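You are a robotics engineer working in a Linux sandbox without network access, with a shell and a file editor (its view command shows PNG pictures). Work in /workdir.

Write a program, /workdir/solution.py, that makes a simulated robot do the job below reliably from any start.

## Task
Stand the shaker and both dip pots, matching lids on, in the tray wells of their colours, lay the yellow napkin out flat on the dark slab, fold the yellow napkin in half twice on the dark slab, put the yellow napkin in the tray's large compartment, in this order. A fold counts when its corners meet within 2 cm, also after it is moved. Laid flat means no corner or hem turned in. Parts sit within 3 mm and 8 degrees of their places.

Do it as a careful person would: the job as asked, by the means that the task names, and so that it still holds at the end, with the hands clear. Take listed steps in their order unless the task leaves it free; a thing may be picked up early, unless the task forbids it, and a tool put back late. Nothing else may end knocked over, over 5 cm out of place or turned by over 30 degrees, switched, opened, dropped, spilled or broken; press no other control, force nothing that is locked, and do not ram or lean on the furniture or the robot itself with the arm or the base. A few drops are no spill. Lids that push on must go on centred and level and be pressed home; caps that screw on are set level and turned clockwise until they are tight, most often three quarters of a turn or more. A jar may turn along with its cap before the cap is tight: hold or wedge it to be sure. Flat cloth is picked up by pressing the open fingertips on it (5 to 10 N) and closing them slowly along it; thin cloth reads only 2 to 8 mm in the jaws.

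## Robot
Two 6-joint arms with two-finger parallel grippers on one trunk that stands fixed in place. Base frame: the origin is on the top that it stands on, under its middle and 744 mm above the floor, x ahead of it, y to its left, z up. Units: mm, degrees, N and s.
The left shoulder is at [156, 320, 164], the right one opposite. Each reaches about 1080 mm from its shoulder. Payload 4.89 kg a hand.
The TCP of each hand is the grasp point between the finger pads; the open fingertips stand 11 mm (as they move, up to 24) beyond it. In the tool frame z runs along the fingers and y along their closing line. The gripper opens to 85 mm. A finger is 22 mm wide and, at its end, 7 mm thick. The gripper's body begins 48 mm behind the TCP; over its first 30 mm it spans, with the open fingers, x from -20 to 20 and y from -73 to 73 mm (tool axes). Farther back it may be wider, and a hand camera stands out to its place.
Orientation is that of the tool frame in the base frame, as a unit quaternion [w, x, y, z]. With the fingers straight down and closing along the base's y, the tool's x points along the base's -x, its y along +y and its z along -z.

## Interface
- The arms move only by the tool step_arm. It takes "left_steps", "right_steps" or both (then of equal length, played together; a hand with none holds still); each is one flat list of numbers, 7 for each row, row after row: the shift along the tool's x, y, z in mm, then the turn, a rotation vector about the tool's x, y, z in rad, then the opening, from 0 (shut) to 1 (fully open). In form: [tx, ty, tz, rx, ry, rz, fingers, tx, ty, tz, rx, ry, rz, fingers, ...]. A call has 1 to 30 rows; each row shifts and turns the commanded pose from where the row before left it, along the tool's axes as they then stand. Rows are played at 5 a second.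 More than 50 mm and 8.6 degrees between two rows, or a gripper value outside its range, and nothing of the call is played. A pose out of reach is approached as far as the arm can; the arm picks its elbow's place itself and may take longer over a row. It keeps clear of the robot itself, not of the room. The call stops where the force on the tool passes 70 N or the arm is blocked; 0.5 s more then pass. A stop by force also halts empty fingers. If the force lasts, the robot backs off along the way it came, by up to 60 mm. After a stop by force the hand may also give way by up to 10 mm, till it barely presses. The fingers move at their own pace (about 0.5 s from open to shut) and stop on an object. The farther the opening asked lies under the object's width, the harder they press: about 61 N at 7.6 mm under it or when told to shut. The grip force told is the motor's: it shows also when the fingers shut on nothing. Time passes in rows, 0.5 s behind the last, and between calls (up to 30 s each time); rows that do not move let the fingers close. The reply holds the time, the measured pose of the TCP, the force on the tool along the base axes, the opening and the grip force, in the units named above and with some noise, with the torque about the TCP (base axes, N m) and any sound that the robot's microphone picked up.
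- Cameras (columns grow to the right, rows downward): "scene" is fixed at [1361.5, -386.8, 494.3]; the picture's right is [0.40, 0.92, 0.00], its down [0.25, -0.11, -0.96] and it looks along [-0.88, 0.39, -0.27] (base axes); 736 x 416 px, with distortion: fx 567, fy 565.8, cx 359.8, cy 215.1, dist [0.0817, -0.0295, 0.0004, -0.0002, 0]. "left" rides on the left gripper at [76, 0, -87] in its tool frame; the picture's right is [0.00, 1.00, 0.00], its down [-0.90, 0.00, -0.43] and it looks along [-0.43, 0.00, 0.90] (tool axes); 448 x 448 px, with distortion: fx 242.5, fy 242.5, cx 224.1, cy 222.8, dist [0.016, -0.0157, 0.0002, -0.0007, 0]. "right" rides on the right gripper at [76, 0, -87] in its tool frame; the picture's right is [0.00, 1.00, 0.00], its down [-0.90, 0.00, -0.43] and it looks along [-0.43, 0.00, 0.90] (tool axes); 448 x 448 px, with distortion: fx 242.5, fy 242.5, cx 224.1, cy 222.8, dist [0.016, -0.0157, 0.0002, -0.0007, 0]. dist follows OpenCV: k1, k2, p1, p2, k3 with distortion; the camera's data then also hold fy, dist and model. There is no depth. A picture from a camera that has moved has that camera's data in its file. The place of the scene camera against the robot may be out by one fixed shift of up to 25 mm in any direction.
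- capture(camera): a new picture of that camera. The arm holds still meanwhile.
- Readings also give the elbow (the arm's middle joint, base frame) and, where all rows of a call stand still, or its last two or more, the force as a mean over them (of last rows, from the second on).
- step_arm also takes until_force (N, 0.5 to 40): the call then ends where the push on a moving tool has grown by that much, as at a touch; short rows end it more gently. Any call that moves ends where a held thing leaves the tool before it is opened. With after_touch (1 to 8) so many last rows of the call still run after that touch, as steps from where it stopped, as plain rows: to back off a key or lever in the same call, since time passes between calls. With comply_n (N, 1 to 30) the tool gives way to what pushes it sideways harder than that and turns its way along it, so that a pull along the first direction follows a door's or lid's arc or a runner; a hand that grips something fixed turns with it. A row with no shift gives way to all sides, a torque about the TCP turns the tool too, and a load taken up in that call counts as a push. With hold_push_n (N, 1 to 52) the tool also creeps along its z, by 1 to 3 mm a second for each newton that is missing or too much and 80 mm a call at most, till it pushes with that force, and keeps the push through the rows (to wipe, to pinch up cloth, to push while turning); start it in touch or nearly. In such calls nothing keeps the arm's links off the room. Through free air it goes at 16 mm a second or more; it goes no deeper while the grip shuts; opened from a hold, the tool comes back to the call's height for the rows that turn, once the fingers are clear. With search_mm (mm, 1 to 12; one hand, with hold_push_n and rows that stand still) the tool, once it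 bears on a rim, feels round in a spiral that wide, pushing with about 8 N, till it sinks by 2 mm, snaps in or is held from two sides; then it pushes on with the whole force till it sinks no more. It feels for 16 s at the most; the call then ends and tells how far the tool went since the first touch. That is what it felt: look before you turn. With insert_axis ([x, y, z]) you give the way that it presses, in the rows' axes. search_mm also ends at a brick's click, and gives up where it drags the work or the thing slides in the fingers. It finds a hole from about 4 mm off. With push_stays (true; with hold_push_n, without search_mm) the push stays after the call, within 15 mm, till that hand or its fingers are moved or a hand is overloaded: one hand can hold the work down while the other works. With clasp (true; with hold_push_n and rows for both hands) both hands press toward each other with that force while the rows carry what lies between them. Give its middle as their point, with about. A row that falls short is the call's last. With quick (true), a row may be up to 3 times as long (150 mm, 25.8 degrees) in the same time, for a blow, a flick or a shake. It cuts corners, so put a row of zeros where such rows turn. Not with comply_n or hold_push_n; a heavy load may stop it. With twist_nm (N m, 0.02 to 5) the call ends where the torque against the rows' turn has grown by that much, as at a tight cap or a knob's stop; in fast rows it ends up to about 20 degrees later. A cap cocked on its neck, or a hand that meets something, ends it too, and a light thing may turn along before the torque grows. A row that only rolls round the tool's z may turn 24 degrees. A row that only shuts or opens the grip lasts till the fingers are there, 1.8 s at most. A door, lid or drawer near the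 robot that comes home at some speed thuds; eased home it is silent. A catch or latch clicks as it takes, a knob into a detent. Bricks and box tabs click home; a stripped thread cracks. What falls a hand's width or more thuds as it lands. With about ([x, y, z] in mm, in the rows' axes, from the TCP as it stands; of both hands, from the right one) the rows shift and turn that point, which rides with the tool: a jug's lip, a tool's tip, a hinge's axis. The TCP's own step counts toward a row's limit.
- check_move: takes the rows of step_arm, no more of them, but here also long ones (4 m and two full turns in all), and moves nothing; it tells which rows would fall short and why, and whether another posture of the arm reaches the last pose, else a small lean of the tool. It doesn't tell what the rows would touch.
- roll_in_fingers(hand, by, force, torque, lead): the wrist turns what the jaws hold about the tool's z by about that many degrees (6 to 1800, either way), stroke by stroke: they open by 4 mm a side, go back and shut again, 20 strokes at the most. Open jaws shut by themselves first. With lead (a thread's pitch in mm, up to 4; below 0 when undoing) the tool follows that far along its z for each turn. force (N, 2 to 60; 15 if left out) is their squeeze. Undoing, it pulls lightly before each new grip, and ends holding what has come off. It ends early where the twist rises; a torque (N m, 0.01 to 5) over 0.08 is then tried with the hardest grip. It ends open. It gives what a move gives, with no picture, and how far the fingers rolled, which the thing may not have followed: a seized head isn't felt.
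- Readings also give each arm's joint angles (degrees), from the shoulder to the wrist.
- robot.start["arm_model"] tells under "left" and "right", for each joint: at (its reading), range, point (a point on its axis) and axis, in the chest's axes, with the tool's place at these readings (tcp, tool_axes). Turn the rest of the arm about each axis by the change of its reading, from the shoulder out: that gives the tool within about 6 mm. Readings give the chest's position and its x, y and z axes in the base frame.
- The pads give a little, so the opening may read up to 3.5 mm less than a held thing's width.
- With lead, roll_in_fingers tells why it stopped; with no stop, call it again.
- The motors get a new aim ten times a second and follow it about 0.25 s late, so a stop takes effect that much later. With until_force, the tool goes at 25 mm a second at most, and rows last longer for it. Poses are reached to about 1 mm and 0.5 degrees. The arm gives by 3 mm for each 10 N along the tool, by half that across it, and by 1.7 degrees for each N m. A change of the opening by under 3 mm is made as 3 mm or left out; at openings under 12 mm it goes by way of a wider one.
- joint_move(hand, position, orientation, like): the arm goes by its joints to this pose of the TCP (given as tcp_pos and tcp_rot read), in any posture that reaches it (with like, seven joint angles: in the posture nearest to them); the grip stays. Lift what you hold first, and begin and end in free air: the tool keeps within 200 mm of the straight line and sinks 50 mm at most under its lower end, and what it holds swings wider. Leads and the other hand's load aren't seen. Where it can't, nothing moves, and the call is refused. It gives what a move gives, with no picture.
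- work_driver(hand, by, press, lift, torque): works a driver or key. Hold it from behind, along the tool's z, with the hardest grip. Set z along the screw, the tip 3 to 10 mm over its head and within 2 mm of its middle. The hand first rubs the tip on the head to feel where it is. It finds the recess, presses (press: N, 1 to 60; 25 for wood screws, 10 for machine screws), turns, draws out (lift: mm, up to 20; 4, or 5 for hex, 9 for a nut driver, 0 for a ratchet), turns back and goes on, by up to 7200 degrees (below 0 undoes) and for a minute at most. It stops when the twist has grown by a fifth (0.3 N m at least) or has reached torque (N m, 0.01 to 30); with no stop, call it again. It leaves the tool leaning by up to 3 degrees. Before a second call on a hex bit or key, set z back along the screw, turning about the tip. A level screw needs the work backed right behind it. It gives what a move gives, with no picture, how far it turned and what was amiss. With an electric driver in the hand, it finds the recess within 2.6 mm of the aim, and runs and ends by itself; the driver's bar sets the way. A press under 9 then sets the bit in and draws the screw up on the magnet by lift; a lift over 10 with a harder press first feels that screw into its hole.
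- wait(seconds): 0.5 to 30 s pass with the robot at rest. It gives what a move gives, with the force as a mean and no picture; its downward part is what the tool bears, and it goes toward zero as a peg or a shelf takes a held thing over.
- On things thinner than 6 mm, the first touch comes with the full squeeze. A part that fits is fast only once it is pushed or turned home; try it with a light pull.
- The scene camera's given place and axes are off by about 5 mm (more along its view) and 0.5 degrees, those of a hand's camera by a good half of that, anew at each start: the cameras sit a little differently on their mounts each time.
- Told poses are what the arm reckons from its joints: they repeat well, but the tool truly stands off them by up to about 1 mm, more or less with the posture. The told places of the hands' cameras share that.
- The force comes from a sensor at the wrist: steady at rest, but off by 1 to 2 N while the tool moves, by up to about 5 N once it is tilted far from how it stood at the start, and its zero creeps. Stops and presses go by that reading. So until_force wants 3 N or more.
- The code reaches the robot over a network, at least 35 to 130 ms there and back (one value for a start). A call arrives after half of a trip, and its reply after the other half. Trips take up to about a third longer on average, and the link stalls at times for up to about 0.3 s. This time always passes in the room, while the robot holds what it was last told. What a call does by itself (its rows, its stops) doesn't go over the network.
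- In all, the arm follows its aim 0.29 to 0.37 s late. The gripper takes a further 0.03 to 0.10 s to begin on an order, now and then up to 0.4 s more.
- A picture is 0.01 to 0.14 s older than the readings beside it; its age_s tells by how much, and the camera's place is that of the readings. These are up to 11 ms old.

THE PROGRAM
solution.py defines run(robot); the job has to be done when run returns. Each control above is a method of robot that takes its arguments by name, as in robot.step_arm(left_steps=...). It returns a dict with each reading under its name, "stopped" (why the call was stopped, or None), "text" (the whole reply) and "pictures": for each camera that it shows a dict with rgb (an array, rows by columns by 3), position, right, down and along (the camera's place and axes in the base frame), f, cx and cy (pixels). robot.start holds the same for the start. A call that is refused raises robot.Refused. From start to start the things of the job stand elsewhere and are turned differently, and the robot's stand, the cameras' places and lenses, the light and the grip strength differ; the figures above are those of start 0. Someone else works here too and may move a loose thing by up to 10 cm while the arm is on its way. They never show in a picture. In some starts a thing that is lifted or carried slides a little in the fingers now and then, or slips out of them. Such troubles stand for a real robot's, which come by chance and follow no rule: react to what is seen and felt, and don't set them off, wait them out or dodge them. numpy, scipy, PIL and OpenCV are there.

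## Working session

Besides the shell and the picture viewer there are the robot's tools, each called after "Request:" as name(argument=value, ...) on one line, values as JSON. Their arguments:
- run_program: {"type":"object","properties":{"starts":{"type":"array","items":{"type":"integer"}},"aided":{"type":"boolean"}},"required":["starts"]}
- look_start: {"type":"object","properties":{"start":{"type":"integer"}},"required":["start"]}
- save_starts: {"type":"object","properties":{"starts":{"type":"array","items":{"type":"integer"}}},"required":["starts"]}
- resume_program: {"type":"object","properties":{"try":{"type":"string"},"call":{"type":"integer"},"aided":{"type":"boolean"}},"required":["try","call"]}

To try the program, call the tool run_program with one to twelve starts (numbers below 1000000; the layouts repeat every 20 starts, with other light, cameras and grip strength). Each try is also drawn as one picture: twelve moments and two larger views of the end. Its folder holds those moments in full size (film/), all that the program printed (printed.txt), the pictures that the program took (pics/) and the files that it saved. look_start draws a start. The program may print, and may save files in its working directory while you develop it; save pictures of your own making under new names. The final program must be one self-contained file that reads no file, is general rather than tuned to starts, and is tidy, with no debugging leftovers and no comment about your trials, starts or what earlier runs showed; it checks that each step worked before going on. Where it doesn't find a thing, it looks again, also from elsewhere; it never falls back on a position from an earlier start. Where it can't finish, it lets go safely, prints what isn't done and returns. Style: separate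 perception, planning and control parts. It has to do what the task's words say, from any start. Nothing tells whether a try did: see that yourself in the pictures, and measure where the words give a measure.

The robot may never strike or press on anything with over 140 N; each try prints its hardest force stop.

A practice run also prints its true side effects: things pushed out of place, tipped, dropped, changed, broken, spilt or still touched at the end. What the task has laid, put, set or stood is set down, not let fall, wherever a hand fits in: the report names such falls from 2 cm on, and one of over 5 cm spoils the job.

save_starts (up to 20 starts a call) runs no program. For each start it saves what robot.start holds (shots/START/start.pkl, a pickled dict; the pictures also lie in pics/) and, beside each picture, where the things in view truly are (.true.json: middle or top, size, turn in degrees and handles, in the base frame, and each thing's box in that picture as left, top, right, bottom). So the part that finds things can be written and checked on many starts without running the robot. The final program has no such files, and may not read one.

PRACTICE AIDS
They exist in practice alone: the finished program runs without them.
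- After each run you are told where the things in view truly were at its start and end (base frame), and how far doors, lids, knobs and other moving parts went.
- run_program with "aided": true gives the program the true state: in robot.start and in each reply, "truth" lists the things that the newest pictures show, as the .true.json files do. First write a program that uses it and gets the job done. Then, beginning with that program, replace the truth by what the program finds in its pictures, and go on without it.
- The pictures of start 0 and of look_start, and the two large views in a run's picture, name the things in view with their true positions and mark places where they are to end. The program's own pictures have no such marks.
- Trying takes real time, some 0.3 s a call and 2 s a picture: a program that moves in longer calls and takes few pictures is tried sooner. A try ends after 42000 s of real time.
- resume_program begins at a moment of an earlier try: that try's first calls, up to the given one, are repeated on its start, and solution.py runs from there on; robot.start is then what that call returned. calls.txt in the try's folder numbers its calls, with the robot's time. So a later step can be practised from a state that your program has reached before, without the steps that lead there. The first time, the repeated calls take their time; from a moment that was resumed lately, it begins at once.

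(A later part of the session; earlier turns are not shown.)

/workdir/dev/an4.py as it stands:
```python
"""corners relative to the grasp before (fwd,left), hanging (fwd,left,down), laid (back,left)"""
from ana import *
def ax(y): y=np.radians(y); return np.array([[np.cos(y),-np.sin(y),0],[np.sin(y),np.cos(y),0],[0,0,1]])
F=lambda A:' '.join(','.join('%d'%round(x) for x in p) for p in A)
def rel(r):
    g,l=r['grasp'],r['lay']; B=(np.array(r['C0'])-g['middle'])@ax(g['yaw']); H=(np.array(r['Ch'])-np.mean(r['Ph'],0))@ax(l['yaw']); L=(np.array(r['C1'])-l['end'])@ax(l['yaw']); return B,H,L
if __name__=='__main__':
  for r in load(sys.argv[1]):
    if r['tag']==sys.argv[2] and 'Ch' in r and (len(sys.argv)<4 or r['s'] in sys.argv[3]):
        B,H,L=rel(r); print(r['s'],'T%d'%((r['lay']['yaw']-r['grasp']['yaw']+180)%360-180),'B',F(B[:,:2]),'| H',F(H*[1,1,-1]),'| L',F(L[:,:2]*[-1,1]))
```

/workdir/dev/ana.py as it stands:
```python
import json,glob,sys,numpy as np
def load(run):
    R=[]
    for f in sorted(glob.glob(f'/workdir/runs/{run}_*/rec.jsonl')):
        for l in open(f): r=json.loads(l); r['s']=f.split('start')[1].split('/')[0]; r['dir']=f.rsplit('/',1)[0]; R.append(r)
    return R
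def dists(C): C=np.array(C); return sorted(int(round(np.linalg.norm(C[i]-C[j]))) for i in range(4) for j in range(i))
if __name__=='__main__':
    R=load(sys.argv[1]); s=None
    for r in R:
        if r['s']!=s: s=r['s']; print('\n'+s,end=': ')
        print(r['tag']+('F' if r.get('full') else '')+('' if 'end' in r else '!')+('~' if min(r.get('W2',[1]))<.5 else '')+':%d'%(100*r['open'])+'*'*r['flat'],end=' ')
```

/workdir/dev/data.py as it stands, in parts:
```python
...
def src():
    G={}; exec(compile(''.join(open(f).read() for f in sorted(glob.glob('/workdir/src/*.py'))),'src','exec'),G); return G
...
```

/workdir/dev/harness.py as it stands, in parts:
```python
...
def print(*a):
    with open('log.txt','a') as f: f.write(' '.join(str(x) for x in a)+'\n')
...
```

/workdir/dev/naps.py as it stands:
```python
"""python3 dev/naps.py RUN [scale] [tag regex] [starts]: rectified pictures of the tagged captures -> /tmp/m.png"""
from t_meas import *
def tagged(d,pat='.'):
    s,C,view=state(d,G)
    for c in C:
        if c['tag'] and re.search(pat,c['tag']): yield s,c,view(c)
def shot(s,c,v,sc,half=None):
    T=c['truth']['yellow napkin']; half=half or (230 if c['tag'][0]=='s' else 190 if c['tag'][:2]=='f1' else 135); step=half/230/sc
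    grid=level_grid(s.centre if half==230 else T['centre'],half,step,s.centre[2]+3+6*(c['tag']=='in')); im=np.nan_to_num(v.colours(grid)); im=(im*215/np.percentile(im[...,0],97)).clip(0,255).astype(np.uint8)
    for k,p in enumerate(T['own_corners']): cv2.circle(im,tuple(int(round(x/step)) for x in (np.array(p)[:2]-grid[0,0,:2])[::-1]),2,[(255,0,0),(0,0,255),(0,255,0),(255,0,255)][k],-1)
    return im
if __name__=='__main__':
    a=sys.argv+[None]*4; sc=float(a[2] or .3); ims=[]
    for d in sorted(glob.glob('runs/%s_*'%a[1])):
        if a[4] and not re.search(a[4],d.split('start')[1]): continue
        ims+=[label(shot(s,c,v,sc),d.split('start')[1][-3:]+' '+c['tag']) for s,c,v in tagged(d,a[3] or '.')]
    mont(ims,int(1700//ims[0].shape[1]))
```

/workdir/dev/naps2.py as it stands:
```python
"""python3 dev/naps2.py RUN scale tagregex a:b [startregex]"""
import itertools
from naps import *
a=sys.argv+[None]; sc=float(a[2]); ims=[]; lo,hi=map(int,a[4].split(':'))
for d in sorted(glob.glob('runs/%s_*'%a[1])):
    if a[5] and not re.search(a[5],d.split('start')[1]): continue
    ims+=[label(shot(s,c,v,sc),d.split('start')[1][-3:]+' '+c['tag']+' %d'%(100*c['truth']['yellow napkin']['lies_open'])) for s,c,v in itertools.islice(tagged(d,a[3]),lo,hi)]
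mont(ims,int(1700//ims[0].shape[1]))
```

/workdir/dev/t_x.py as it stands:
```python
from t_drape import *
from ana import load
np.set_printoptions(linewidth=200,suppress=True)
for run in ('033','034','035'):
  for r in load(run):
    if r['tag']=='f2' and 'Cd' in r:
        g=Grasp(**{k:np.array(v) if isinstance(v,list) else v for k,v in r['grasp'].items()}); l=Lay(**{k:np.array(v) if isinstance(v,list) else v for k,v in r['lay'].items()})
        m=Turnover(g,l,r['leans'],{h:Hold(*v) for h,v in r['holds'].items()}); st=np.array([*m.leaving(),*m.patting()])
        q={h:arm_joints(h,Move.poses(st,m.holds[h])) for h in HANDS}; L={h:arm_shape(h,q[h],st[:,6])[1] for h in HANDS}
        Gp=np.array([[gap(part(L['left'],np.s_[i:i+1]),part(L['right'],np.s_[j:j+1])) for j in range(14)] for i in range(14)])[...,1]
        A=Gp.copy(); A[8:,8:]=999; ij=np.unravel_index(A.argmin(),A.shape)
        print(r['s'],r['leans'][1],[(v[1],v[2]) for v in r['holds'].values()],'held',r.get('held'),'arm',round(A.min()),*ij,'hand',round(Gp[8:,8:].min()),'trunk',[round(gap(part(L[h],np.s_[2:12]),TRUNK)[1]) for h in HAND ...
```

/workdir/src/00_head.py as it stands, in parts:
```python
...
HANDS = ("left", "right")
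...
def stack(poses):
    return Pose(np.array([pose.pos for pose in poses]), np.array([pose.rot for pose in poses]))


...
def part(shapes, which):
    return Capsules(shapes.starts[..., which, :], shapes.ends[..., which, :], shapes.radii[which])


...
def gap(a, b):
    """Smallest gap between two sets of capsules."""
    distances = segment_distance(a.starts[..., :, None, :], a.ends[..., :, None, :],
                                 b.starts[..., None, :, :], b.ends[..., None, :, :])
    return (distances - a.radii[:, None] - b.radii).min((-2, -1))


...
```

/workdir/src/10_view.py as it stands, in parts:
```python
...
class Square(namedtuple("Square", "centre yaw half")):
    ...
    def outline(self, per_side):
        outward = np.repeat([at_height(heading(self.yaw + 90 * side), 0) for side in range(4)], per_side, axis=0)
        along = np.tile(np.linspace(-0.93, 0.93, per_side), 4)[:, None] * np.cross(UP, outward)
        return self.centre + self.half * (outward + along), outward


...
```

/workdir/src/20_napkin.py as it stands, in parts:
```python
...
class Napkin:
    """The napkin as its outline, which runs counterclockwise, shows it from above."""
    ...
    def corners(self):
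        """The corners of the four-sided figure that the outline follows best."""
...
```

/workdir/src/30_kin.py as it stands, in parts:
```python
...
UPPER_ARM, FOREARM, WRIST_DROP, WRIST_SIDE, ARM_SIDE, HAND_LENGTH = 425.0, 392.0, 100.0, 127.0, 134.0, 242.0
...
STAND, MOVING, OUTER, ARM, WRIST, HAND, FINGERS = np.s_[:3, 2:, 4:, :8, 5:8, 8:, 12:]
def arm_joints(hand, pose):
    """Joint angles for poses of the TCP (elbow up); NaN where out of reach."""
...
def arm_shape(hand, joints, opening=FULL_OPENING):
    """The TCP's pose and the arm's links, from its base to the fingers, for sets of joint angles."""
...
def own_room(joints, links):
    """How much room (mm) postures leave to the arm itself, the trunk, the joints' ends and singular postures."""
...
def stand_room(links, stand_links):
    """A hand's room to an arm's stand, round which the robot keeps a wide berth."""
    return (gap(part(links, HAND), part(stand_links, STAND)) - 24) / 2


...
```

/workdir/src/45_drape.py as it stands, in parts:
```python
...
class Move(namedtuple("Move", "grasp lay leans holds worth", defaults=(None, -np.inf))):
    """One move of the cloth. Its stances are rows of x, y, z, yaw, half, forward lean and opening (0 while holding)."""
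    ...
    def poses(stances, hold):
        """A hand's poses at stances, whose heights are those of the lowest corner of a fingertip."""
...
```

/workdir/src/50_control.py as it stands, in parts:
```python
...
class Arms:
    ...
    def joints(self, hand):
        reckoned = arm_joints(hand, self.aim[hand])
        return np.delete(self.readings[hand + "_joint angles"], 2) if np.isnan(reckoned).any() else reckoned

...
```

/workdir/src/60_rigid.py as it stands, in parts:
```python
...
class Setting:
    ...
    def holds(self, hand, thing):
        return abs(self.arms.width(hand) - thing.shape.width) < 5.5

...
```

```bash
cd /workdir/dev && python3 - <<'E'
s=open('t_x.py').read()
i=s.index("        Gp=")
s=s[:i]+'''        def terms(joints,links):
            lift, bend, pitch = np.moveaxis(np.radians(joints[..., 1:4]), -1, 0)
            wr = UPPER_ARM * np.sin(lift) + FOREARM * np.sin(lift + bend) + WRIST_DROP * np.cos(lift + bend - pitch)
            return np.array([gap(part(links, WRIST), part(links, STAND)) - 30, stand_room(links, links), wr-90]).min(-1).round().astype(int)
        if min(own_room(q[h],L[h]).min() for h in HANDS)<14: print(r['s'],r['leans'][1],r.get('held'),*['%s %s'%(terms(q[h],L[h]),q[h][1].round().astype(int)) for h in HANDS])
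'''
exec(s)
E
```

```text
1200 -10 True [ 10  22 119] [  -5  -22  153  114   85 -129] [209 173 405] [ 64  24 118 159  83  11]
1225 10 True [  3  61 132] [ 19 -11 159 160  77 -81] [137 126 294] [ 53  13 137 168  92 -28]
1241 40 True [ 27  69 162] [ 67  20 157 210 118 -37] [ 40  73 175] [ 69  20 155 206 119 -34]
1262 25 True [ 59  93 197] [ 59  10 151 189  98 -46] [ 14  58 153] [ 64   3 157 182 109 -23]
1441 40 True [ 32  74 166] [ 65  21 156 212 116 -41] [ 47  76 182] [ 69  20 154 204 120 -33]
1582 10 True [ 80  98 221] [ 53   4 148 169  86 -47] [  9  52 142] [ 52  -7 158 169  91 -30]
1716 10 True [155 154 315] [ 59  22 134 186  80 -35] [  7  11 115] [ 40 -25 158 130 108 -43]
1748 40 None [  9  66 141] [ 63  22 159 218 114 -44] [ 60  81 196] [ 70  20 152 202 121 -31]
1763 40 None [ 65  91 200] [ 66  22 151 207 116 -40] [ 11  62 145] [ 64  21 159 213 118 -38]
1824 40 True [ 11  72 129] [ 54  35 158 242  95 125] [ 63  67 213] [ 70  12 150 174 128 -19]
1846 40 True [ 11  71 129] [ 47  37 158 244  92 122] [ 20  71 153] [ 57  24 158 218 114 -44]
1870 25 True [  2  50 138] [ 52  -3 160 175 107 -50] [ 73 112 207] [ 64  21 149 207 102 152]
1893 25 True [ 72 111 203] [ 54  21 150 209  88 135] [ 13  45 148] [ 53  -5 158 167 111 -37]
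```

```bash
cd /workdir/dev && python3 - <<'E'
s=open('t_x.py').read()
i=s.index("        Gp=")
s=s[:i]+'''        fine=np.vstack([np.linspace(a,b,6) for a,b in zip(st,st[1:])])
        for h in HANDS:
            qq=arm_joints(h,Move.poses(fine,m.holds[h])); LL=arm_shape(h,qq)[1]
            if own_room(qq,LL).min()<13: print(r['s'],r.get('held'),h[0],[[round(gap(part(LL,np.s_[i:i+1]),part(LL,np.s_[j:j+1])).min()) for j in range(3)] for i in range(4,8)],qq[:,2].max().round(1))
'''
exec(s)
E
```

```text
1200 True l [[42, 64, 43], [40, 59, 57], [86, 53, 48], [133, 92, 102]] 158.1
1225 True l [[35, 56, 43], [33, 50, 49], [79, 41, 39], [164, 140, 148]] 159.3
1241 True r [[69, 85, 43], [67, 81, 77], [104, 72, 69], [186, 164, 115]] 154.8
1262 True r [[46, 64, 43], [44, 59, 57], [86, 49, 48], [176, 157, 132]] 158.1
1441 True r [[75, 92, 43], [74, 88, 83], [110, 78, 75], [192, 171, 122]] 153.8
1582 True l [[113, 131, 44], [114, 130, 120], [142, 120, 110], [241, 229, 205]] 147.7
1582 True r [[41, 60, 43], [39, 55, 53], [82, 45, 43], [171, 153, 145]] 158.6
1716 True r [[38, 60, 43], [36, 55, 54], [83, 49, 44], [112, 99, 112]] 158.6
1748 None l [[41, 56, 43], [39, 51, 49], [83, 43, 43], [157, 132, 80]] 159.3
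1748 None r [[88, 104, 44], [87, 101, 95], [120, 91, 87], [204, 184, 135]] 151.9
1763 None r [[41, 58, 43], [39, 53, 51], [83, 43, 43], [160, 134, 85]] 159.0
1824 True l [[43, 59, 43], [41, 54, 53], [86, 47, 48], [138, 112, 46]] 158.7
1846 True l [[43, 61, 43], [41, 56, 55], [86, 50, 51], [136, 110, 44]] 158.4
1870 True l [[35, 54, 43], [32, 49, 47], [78, 39, 37], [163, 147, 138]] 159.6
1870 True r [[102, 119, 44], [102, 116, 108], [133, 107, 101], [211, 195, 141]] 149.7
1893 True r [[45, 64, 43], [43, 59, 57], [86, 49, 47], [166, 155, 149]] 158.0
```

```bash
cd /workdir && python3 dev/naps2.py 035 0.9 '^(sh|f1)' 0:4 '1748|1819|1870'; cat dev/an10.py
```

```text
"""flatness features"""
from ana import *
import collections
from data import *
globals().update(src())
rows=[]
for run in sys.argv[1:]:
  seen=collections.Counter()
  for r in load(run):
    if r['tag']=='sh' and 'outline' in r and r['open']>.88:
        seen[r['s']]+=1
        if seen[r['s']]>3: continue
        O=np.array(r['outline']); O=np.stack([O,(O+np.roll(O,-1,0))/2],1).reshape(-1,2); n=Napkin(O); Q=n.corners(); C=np.array(r['C1'])
        S=np.array([[1,-1],[1,1],[-1,1],[-1,-1.]])*162; X=C[:,:2]-C[:,:2].mean(0); U,_,V=np.linalg.svd(S.T@X); E=np.linalg.norm(S@U@V-X,axis=1)
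        c,y,L,W=n.box(r['lay']['yaw']); ch=lambda y,w:[int(np.ptp(n.chord(c+t*(w/2-28)*heading(y+90),heading(y)))) for t in(-1,-.5,0,.5,1)]
        tips=np.array([O[((O-c)@heading(y+a)).argmax()] for a in(-45,45,135,225)]); ts=np.linalg.norm(tips-np.roll(tips,-1,0),axis=1)
        rows.append((E.max(),r['s'],r['open'],dists(C)[0],'F%d'%n.is_flat(),'d%d'%-min(map(n.depth,Q)),'q%.3f'%(n.area/cv2.contourArea(Q.astype(np.float32))),ch(y,W),ch(y+90,L),'tips',ts.astype(int),'E%d'%E.argmax(),'z%d'%np.ptp(C[:,2]),'top%d'%r['top'],'+-'[r['grasp']['lean']<0]))
for r in sorted(rows,key=lambda r:r[0]): print('%d'%r[0],*[str(x).replace(', ',',') for x in r[1:]])
```

View /tmp/m.png

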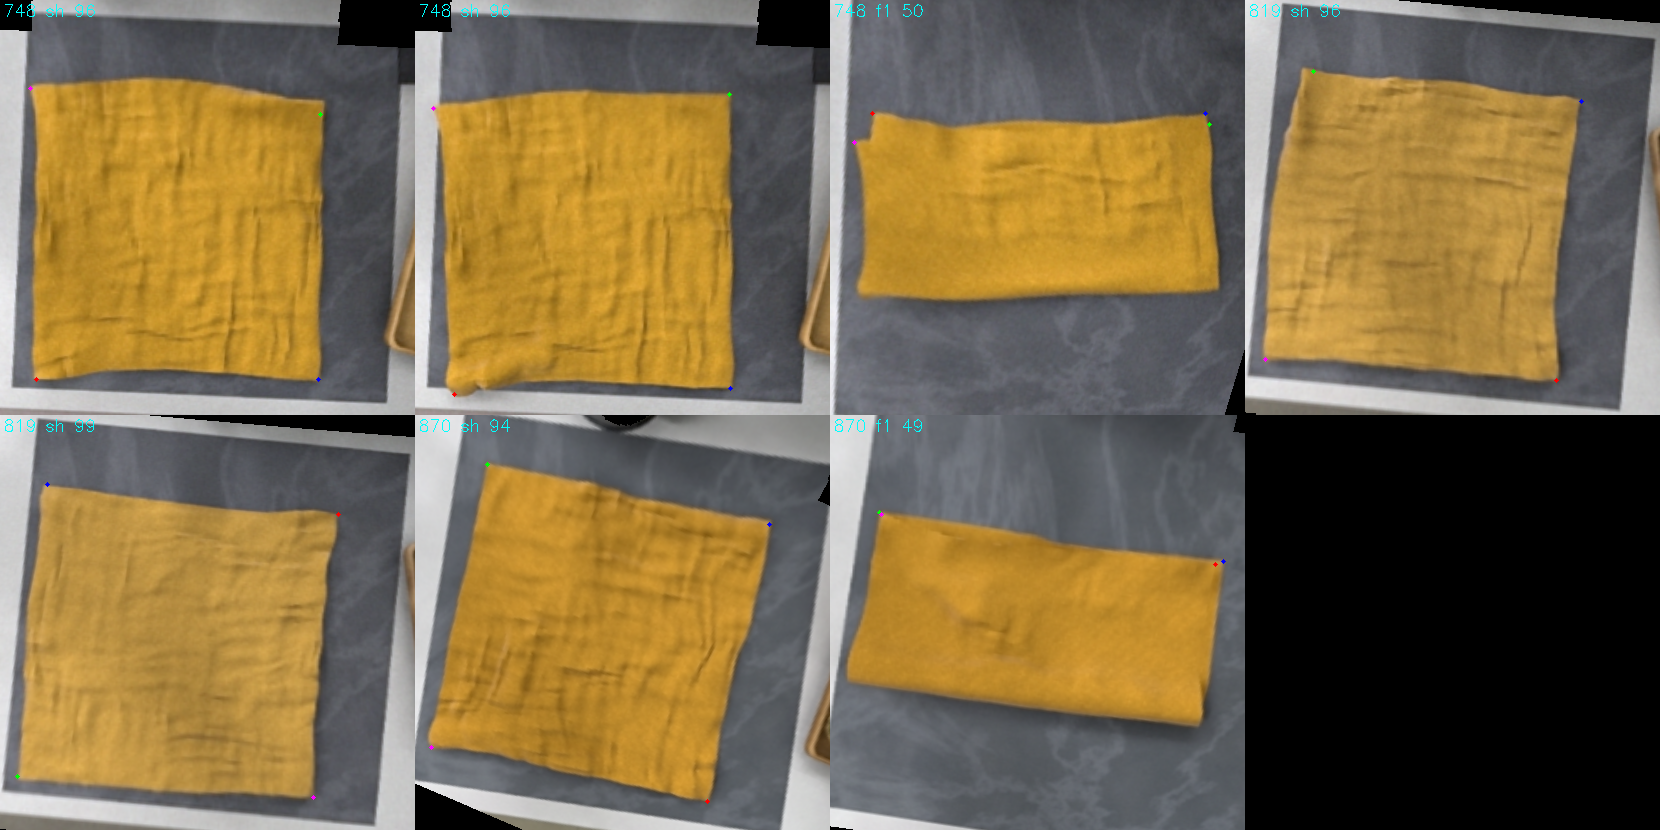

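```bash
cd /workdir/dev && cat > an13.py <<'E'
"""turnover: what explains the landing error"""
from an4 import *
from data import *
globals().update({k:v for k,v in src().items() if k[0]!='_'})
def nap(r): O=np.array(r['outline']); return Napkin(np.stack([O,(O+np.roll(O,-1,0))/2],1).reshape(-1,2))
for tag in('f1','f2'):
  rows=[]
  for run in sys.argv[1:]:
    R=load(run)
    for p0,p,r in zip(R,R[1:],R[2:]):
        if r['tag']==tag and r.get('kind')=='Turnover' and 'Cd' in r and dists(r['C1'])[1 if tag=='f1' else -1]<24:
            g=r['grasp']; y=r['lay']['yaw']; A=ax(g['yaw']+((y-g['yaw']+180)%360-180)/2); B,S,D,L=[(np.array(r[k])-g['middle'])@A for k in('C0','Cr','Cd','C1')]; o=np.argsort(B[:,0]); m,f=o[:2],o[2:]
            e=(np.array(r['lay']['end'])-g['middle'])@A; n=nap(p); O=(np.c_[n.outline,0*n.outline[:,0]]-g['middle'])@A; Q=(np.c_[n.corners(),np.zeros(4)]-g['middle'])@A; Q=Q[np.argsort(Q[:,0])]
            sg=np.sign(B[:,1].mean()) if tag=='f2' else 1
            near=lambda X:X.mean(0) if tag=='f1' else X[np.argmax(sg*X[:,1])]
            qf,qm=near(Q[2:]),near(Q[:2]); err=L[m].mean(0)-L[f].mean(0); dfix=B[f,0].mean()
            rows.append([int(r['s']),r['leans'][1],dfix,O[:,0].max(),qf[0],O[:,0].min(),e[0],e[0]+322-2*dfix,(L[m].mean(0)-e)[0],np.linalg.norm((S[m].mean(0)-[0,0,4])[[0,2]]),(L-B)[f,0].mean(),err[0],sg*(B[m,1].mean()-B[f,1].mean()),sg*(qm-qf)[1],sg*err[1]])
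  X=np.array(rows); print(tag,'s lean dfix omax qfix omin end pred beyond free fixmove ERR shear qshear ERRy')
  for x in X[np.argsort(X[:,1])]: print(*['%d'%round(v) for v in x])
  for name,cols,t in(('pred',[7],11),('pred,lean',[7,1],11),('qfix,end',[4,6],11),('qfix,end,lean',[4,6,1],11),('qfix,omin,end,lean',[4,5,6,1],11),('shear',[12],14),('qshear',[13],14)):
      M=np.c_[X[:,cols],np.ones(len(X))]; w=np.linalg.lstsq(M,X[:,t],rcond=None)[0]; print('  ',name,w.round(2),'sd %.1f -> %.1f'%(X[:,t].std(),(X[:,t]-M@w).std()))
E
python3 an13.py 033 034 035
```

```text
f1 s lean dfix omax qfix omin end pred beyond free fixmove ERR shear qshear ERRy
1460 -10 298 298 296 -21 276 1 29 30 3 4 0 13 2
1505 0 306 306 298 -21 284 -7 12 16 0 -11 6 0 8
1576 0 302 309 305 -21 287 6 29 26 4 10 1 5 -2
1441 25 303 303 300 -22 280 -3 19 25 2 -6 2 5 3
1619 25 303 307 302 -24 281 -3 21 28 1 -1 -3 6 -3
1582 25 303 302 299 -25 276 -8 19 21 1 -8 -1 8 -2
1716 25 298 300 297 -24 274 0 21 25 2 -5 -4 4 -7
1629 25 304 303 299 -20 282 -4 21 26 0 -1 2 13 3
1846 25 302 302 297 -22 279 -2 24 27 1 1 0 11 2
1488 40 298 301 299 -23 277 3 24 28 3 1 -1 4 -3
1547 40 301 304 302 -19 284 3 21 28 1 2 9 17 8
1727 40 304 306 303 -23 282 -3 25 27 2 1 -2 5 -3
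1763 40 300 300 296 -25 274 -4 22 29 1 -5 0 11 1
1824 40 300 304 300 -22 281 3 23 30 3 0 -5 4 -3
1870 40 297 300 296 -22 277 4 21 30 4 -3 -1 7 3
1893 40 301 310 307 -21 288 7 22 28 1 8 2 2 2
1917 40 299 297 294 -23 273 -2 22 29 3 -6 -6 4 -5
   pred [ 0.94 -0.65] sd 5.3 -> 3.4
   pred,lean [ 0.98 -0.06  1.11] sd 5.3 -> 3.2
   qfix,end [ 7.8000e-01  1.5000e-01 -2.7698e+02] sd 5.3 -> 4.2
   qfix,end,lean [ 8.3000e-01  1.0000e-01 -2.0000e-02 -2.7935e+02] sd 5.3 -> 4.2
   qfix,omin,end,lean [ 1.8200e+00  2.0100e+00 -1.0600e+00 -2.0000e-02 -2.0337e+02] sd 5.3 -> 3.6
   shear [1.04 0.34] sd 4.2 -> 1.7
   qshear [ 0.34 -2.16] sd 4.2 -> 3.9
f2 s lean dfix omax qfix omin end pred beyond free fixmove ERR shear qshear ERRy
1200 -10 301 301 300 -24 272 -8 33 29 1 4 -2 2 -4
1225 10 306 305 306 -23 279 -11 31 27 9 -5 -1 -15 -10
1716 10 302 302 297 -22 280 -2 22 23 1 -1 4 2 4
1582 10 296 303 295 -19 284 13 29 26 6 10 1 0 -5
1505 25 303 305 305 -25 280 -4 21 24 0 -2 -1 3 -1
1870 25 298 302 301 -23 277 4 18 23 3 -6 4 8 4
1893 25 301 304 305 -20 283 4 25 27 1 7 -2 1 -6
1395 40 303 303 303 -20 280 -5 24 26 1 -1 1 1 -1
1488 40 299 298 298 -25 271 -4 26 29 3 -4 3 4 2
1441 40 299 301 302 -25 275 -1 19 23 3 -7 5 -2 5
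1437 40 289 297 290 -24 268 12 22 28 3 -3 3 -3 2
1619 40 306 308 309 -23 284 -6 10 20 1 -13 5 3 4
1629 40 304 304 307 -25 278 -7 28 23 13 -10 8 -2 6
1727 40 301 302 303 -21 280 -1 14 22 0 -7 3 5 2
1283 40 301 303 301 -21 278 -3 19 25 2 -6 2 -2 4
1372 40 304 306 303 -25 277 -10 20 25 0 -8 2 -4 -1
1824 40 293 303 295 -22 280 16 26 30 3 10 -4 2 -5
1763 40 303 304 303 -24 279 -5 19 21 4 -9 0 -6 0
1846 40 297 299 299 -23 275 3 26 27 5 -1 -3 -4 -5
1917 40 290 298 289 -26 270 13 27 30 4 4 -5 -1 -7
   pred [ 0.54 -2.45] sd 6.3 -> 4.6
   pred,lean [ 0.6  -0.23  4.5 ] sd 6.3 -> 3.3
   qfix,end [-1.07  0.84 86.45] sd 6.3 -> 4.3
   qfix,end,lean [ -1.04   0.74  -0.16 107.14] sd 6.3 -> 3.7
   qfix,omin,end,lean [ -0.97   0.4    0.57  -0.15 144.99] sd 6.3 -> 3.6
   shear [ 1.23 -2.01] sd 4.5 -> 2.1
   qshear [ 0.41 -0.48] sd 4.5 -> 4.1
```

```bash
cd /workdir/dev && cat > an14.py <<'E'
"""turnover: tips as predictors"""
from an4 import *
from data import *
globals().update({k:v for k,v in src().items() if k[0]!='_'})
np.set_printoptions(suppress=True,linewidth=200,precision=1)
def nap(r): O=np.array(r['outline']); return Napkin(np.stack([O,(O+np.roll(O,-1,0))/2],1).reshape(-1,2))
def local(O,c,sx,sy,r):
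    "corner as the outermost x and y among outline points near the tip"
    P=(O-c)*[sx,sy]; t=P[P.sum(1).argmax()]; N=P[np.linalg.norm(P-t,axis=1)<r]; return c+N.max(0)*[sx,sy]
def fit(name,X,y):
    M=np.c_[X,np.ones(len(y))]; w=np.linalg.lstsq(M,y,rcond=None)[0]; print('  ',name,w.round(2).tolist(),'sd %.1f -> %.1f'%(y.std(),(y-M@w).std()))
for tag in('f1','f2'):
  D=[]
  for run in sys.argv[1:]:
    R=load(run)
    for p0,p,r in zip(R,R[1:],R[2:]):
        if r['tag']==tag and r.get('kind')=='Turnover' and 'Cd' in r and dists(r['C1'])[1 if tag=='f1' else -1]<24:
            g=r['grasp']; y=r['lay']['yaw']; A=ax(g['yaw']+((y-g['yaw']+180)%360-180)/2); B,L=[((np.array(r[k])-g['middle'])@A)[:,:2] for k in('C0','C1')]; n=nap(p); O=(n.outline-g['middle'][:2])@A[:2,:2]
            if tag=='f2': sg=[1,np.sign(B[:,1].mean())]; B*=sg; L*=sg; O*=sg
            o=np.argsort(B[:,0]); m,f=[x[np.argsort(B[x,1])] for x in (o[:2],o[2:])]
            D.append(dict(B=B[[*m,*f]],E=L[m]-L[f],O=O,e=((np.array(r['lay']['end'])-g['middle'])@A)[0],lean=r['leans'][1],side=[q['area']**.5 for q in R if q['s']==r['s'] and q['tag']=='sh' and q['t']<r['t']][-1]))
  B=np.array([d['B'] for d in D]); E=np.array([d['E'] for d in D]); e,lean,side=[np.array([d[k] for d in D]) for k in('e','lean','side')]; print(tag,len(D),'side',side.mean(),side.std())
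  for rad in (1,12,25,45):
    T=np.array([[local(d['O'],d['O'].mean(0),sx,sy,rad) for sx in(-1,1) for sy in((-1,1) if tag=='f1' else (1,1))] for d in D]); X=T-(B if tag=='f1' else B.reshape(-1,2,2,2).mean(2).repeat(2,1))
    print(' rad',rad,'bias',X.mean(0).ravel(),'sd',X.std(0).ravel())
    fit('along',np.c_[e+322-2*T[:,2:,0].mean(1),lean],E[...,0].mean(1)); fit('along2',np.c_[e+322-2*T[:,2:,0].mean(1),e-T[:,:,0].sum(1)/2,lean],E[...,0].mean(1)); fit('across',T[:,:2,1].mean(1)-T[:,2:,1].mean(1),E[...,1].mean(1))
    if tag=='f1': fit('twist',np.c_[T[:,3,0]-T[:,2,0],T[:,1,0]-T[:,0,0]],E[:,1,0]-E[:,0,0])
E
python3 an14.py 033 034 035
```

```text
f1 17 side 316.98594221575496 2.0506892572844
 rad 1 bias [ 3.8  2.2  5.5 -3.8 -3.2  2.6 -3.2 -3. ] sd [2.2 1.7 2.9 2.9 2.3 1.6 1.4 4. ]
   along [1.0, -0.08, -4.96] sd 5.3 -> 4.2
   along2 [0.29, 0.81, -0.09, 0.58] sd 5.3 -> 3.5
   across [0.99, 0.91] sd 4.2 -> 3.3
   twist [-0.49, -0.05, 3.28] sd 5.1 -> 4.9
 rad 12 bias [ 1.8 -0.4  3.2  0.2 -1.4 -0.  -0.9 -0.9] sd [2.  1.4 3.2 2.9 2.2 1.8 1.7 3.8]
   along [1.01, -0.07, -0.92] sd 5.3 -> 4.4
   along2 [0.38, 0.86, -0.08, 1.45] sd 5.3 -> 3.7
   across [1.4, -0.11] sd 4.2 -> 2.8
   twist [-0.72, -0.1, 3.21] sd 5.1 -> 4.7
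 rad 25 bias [ 0.2 -0.7  3.   0.9 -1.3 -0.7 -0.2 -0.7] sd [2.6 1.4 3.1 3.  2.2 1.8 1.8 3.9]
   along [0.85, -0.06, -0.27] sd 5.3 -> 4.6
   along2 [0.34, 0.7, -0.07, 0.86] sd 5.3 -> 4.1
   across [1.46, -0.87] sd 4.2 -> 2.9
   twist [-0.86, 0.09, 3.33] sd 5.1 -> 4.5
 rad 45 bias [-0.3 -1.   3.   1.4 -1.2 -1.1 -0.  -0.5] sd [2.7 1.5 3.1 2.9 2.3 1.9 1.8 4. ]
   along [0.81, -0.06, -0.15] sd 5.3 -> 4.6
   along2 [0.35, 0.71, -0.06, 0.75] sd 5.3 -> 4.2
   across [1.31, -0.94] sd 4.2 -> 3.0
   twist [-0.93, -0.05, 3.56] sd 5.1 -> 4.6
f2 20 side 317.25286478815633 2.3439912114928663
 rad 1 bias [ 2.8 -2.2  2.8 -2.2 -1.4 -1.3 -1.4 -1.3] sd [4.  2.4 4.  2.4 1.7 2.  1.7 2. ]
   along [0.63, -0.2, 2.06] sd 6.3 -> 3.4
   along2 [0.63, -0.01, -0.2, 2.05] sd 6.3 -> 3.4
   across [0.87, -0.77] sd 4.5 -> 3.9
 rad 12 bias [0.3 0.4 0.3 0.4 0.7 1.  0.7 1. ] sd [3.3 2.3 3.3 2.3 1.3 1.6 1.3 1.6]
   along [0.65, -0.2, 4.67] sd 6.3 -> 3.2
   along2 [0.55, 0.24, -0.19, 4.91] sd 6.3 -> 3.2
   across [1.21, -1.29] sd 4.5 -> 2.9
 rad 25 bias [-0.2  0.7 -0.2  0.7  1.2  1.5  1.2  1.5] sd [3.  2.2 3.  2.2 1.3 1.7 1.3 1.7]
   along [0.65, -0.21, 5.63] sd 6.3 -> 3.5
   along2 [0.4, 0.58, -0.2, 6.32] sd 6.3 -> 3.2
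   across [1.28, -1.08] sd 4.5 -> 3.0
 rad 45 bias [-0.2  0.8 -0.2  0.8  1.3  1.8  1.3  1.8] sd [3.  2.2 3.  2.2 1.3 1.8 1.3 1.8]
   along [0.67, -0.21, 5.66] sd 6.3 -> 3.4
   along2 [0.43, 0.55, -0.2, 6.28] sd 6.3 -> 3.1
   across [1.24, -0.74] sd 4.5 -> 3.3
```

```bash
cd /workdir/dev && python3 - <<'E'
from an4 import *
for run in('032','033','034','035'):
    R=load(run); seen=set()
    for p0,p,r in zip(R,R[1:],R[2:]):
        if r['tag']=='sh' and 'Cd' in r and r['s'] not in seen and p0.get('kind')=='Spread':
            seen.add(r['s']); d=lambda C:[int(np.linalg.norm(np.subtract(C[i],C[(i+1)%4]))) for i in range(4)]; g=p0['grasp']; B=(np.array(p0['C0'])-g['middle'])@ax(g['yaw'])
            if r['grasp']['lean']>0: print(r['s'],'ins',[round(abs(B[i,1])-g['half']) for i in(1,2)],'w',[x[2] for x in p0['W'][1]],'Sp',p0['leans'],d(p0['C1'])[1],'z2',round(p0['C1'][2][2]-r['slab'][0][2]),'sl',d(p['C1'])[1],'| T%d'%((r['lay']['yaw']-r['grasp']['yaw']+180)%360-180),d(r['C1']),'free',[round(min(np.linalg.norm(np.subtract(r['Cr'],P),axis=1))) for P in r['Pr']],'BAD'*(min(d(r['C1']))<305))
E
cd ..; python3 dev/naps2.py 035 0.6 '^s$' 1:2 '1748|1819|1870|1727|1763|1824'
```

```text
1022 ins [37, -42] w [1.9, 1.9] Sp [0, -25] 104 z2 2 sl 105 | T-85 [316, 321, 322, 314] free [33, 37] 
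1146 ins [35, -44] w [2.2, 2.2] Sp [0, -25] 98 z2 4 sl 99 | T-85 [310, 312, 325, 317] free [53, 29] 
960 ins [36, -43] w [2.2, 1.9] Sp [0, -25] 105 z2 2 sl 107 | T90 [318, 325, 326, 325] free [22, 32] 
996 ins [-6, 35] w [2.5, 1.9] Sp [0, -25] 227 z2 4 sl 237 | T-5 [313, 308, 324, 307] free [24, 29] 
1200 ins [34, -45] w [1.9, 1.6] Sp [0, -25] 110 z2 2 sl 114 | T90 [316, 322, 327, 321] free [19, 27] 
1262 ins [38, -40] w [1.9, 1.9] Sp [0, -25] 100 z2 2 sl 102 | T85 [318, 315, 321, 310] free [25, 41] 
1372 ins [33, -45] w [1.9, 1.9] Sp [0, -25] 104 z2 0 sl 106 | T-85 [318, 322, 327, 322] free [21, 27] 
1395 ins [34, -45] w [2.4, 2.4] Sp [0, -25] 111 z2 2 sl 115 | T85 [317, 326, 327, 320] free [21, 34] 
1416 ins [36, -44] w [2.4, 2.1] Sp [20, 0] 96 z2 1 sl 100 | T-5 [316, 322, 326, 322] free [21, 28] 
1441 ins [32, -35] w [2.0, 2.0] Sp [0, -25] 300 z2 0 sl 304 | T0 [316, 313, 325, 318] free [25, 32] 
1460 ins [35, -44] w [2.1, 2.1] Sp [0, -25] 103 z2 3 sl 104 | T90 [311, 319, 323, 314] free [31, 30] 
1488 ins [36, -41] w [2.0, 2.0] Sp [0, -25] 98 z2 2 sl 99 | T5 [318, 320, 324, 319] free [22, 32] 
1505 ins [35, -44] w [2.4, 1.9] Sp [0, -25] 90 z2 1 sl 96 | T-85 [319, 291, 323, 322] free [27, 31] BAD
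1532 ins [34, -45] w [1.9, 1.6] Sp [0, -25] 110 z2 3 sl 114 | T-85 [312, 324, 325, 324] free [19, 29] 
1547 ins [36, -44] w [2.0, 2.0] Sp [0, -25] 100 z2 1 sl 106 | T90 [319, 288, 323, 322] free [21, 29] BAD
1582 ins [34, -45] w [2.4, 2.0] Sp [0, -25] 101 z2 1 sl 102 | T85 [313, 325, 321, 322] free [15, 36] 
1619 ins [34, -45] w [2.1, 2.1] Sp [0, -25] 96 z2 0 sl 103 | T90 [315, 324, 326, 322] free [19, 29] 
1629 ins [36, -43] w [1.7, 2.4] Sp [0, -25] 101 z2 2 sl 106 | T-90 [316, 323, 324, 324] free [28, 30] 
1655 ins [34, -45] w [2.4, 1.8] Sp [0, -25] 101 z2 1 sl 106 | T-90 [314, 321, 325, 322] free [31, 26] 
1671 ins [36, -43] w [2.3, 2.1] Sp [0, -25] 112 z2 2 sl 115 | T0 [309, 326, 327, 321] free [13, 26] 
1716 ins [35, -44] w [2.1, 2.1] Sp [20, 0] 103 z2 2 sl 103 | T-5 [314, 317, 320, 315] free [23, 25] 
1727 ins [34, -45] w [2.4, 2.0] Sp [0, -25] 89 z2 2 sl 96 | T90 [317, 325, 327, 323] free [17, 35] 
1748 ins [34, -41] w [2.4, 1.9] Sp [0, -25] 109 z2 1 sl 110 | T0 [314, 295, 323, 323] free [16, 25] BAD
1763 ins [33, -46] w [2.9, 1.9] Sp [0, -25] 104 z2 2 sl 108 | T-90 [317, 322, 325, 319] free [27, 30] 
1819 ins [36, -44] w [2.4, 2.0] Sp [0, -25] 99 z2 2 sl 102 | T90 [311, 299, 324, 323] free [18, 28] BAD
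1824 ins [35, -44] w [2.4, 1.9] Sp [0, -25] 102 z2 2 sl 106 | T85 [315, 324, 327, 319] free [23, 30] 
1846 ins [36, -43] w [2.4, 1.5] Sp [0, -25] 90 z2 3 sl 92 | T-90 [313, 321, 323, 322] free [37, 26] 
1870 ins [36, -45] w [1.9, 1.9] Sp [0, -25] 92 z2 3 sl 93 | T85 [315, 320, 321, 312] free [25, 38] 
1893 ins [35, -45] w [2.0, 2.0] Sp [0, -25] 89 z2 2 sl 92 | T5 [318, 324, 327, 323] free [22, 33] 
1917 ins [33, -45] w [2.4, 2.0] Sp [0, -25] 103 z2 2 sl 106 | T90 [316, 319, 324, 316] free [27, 37] 
```

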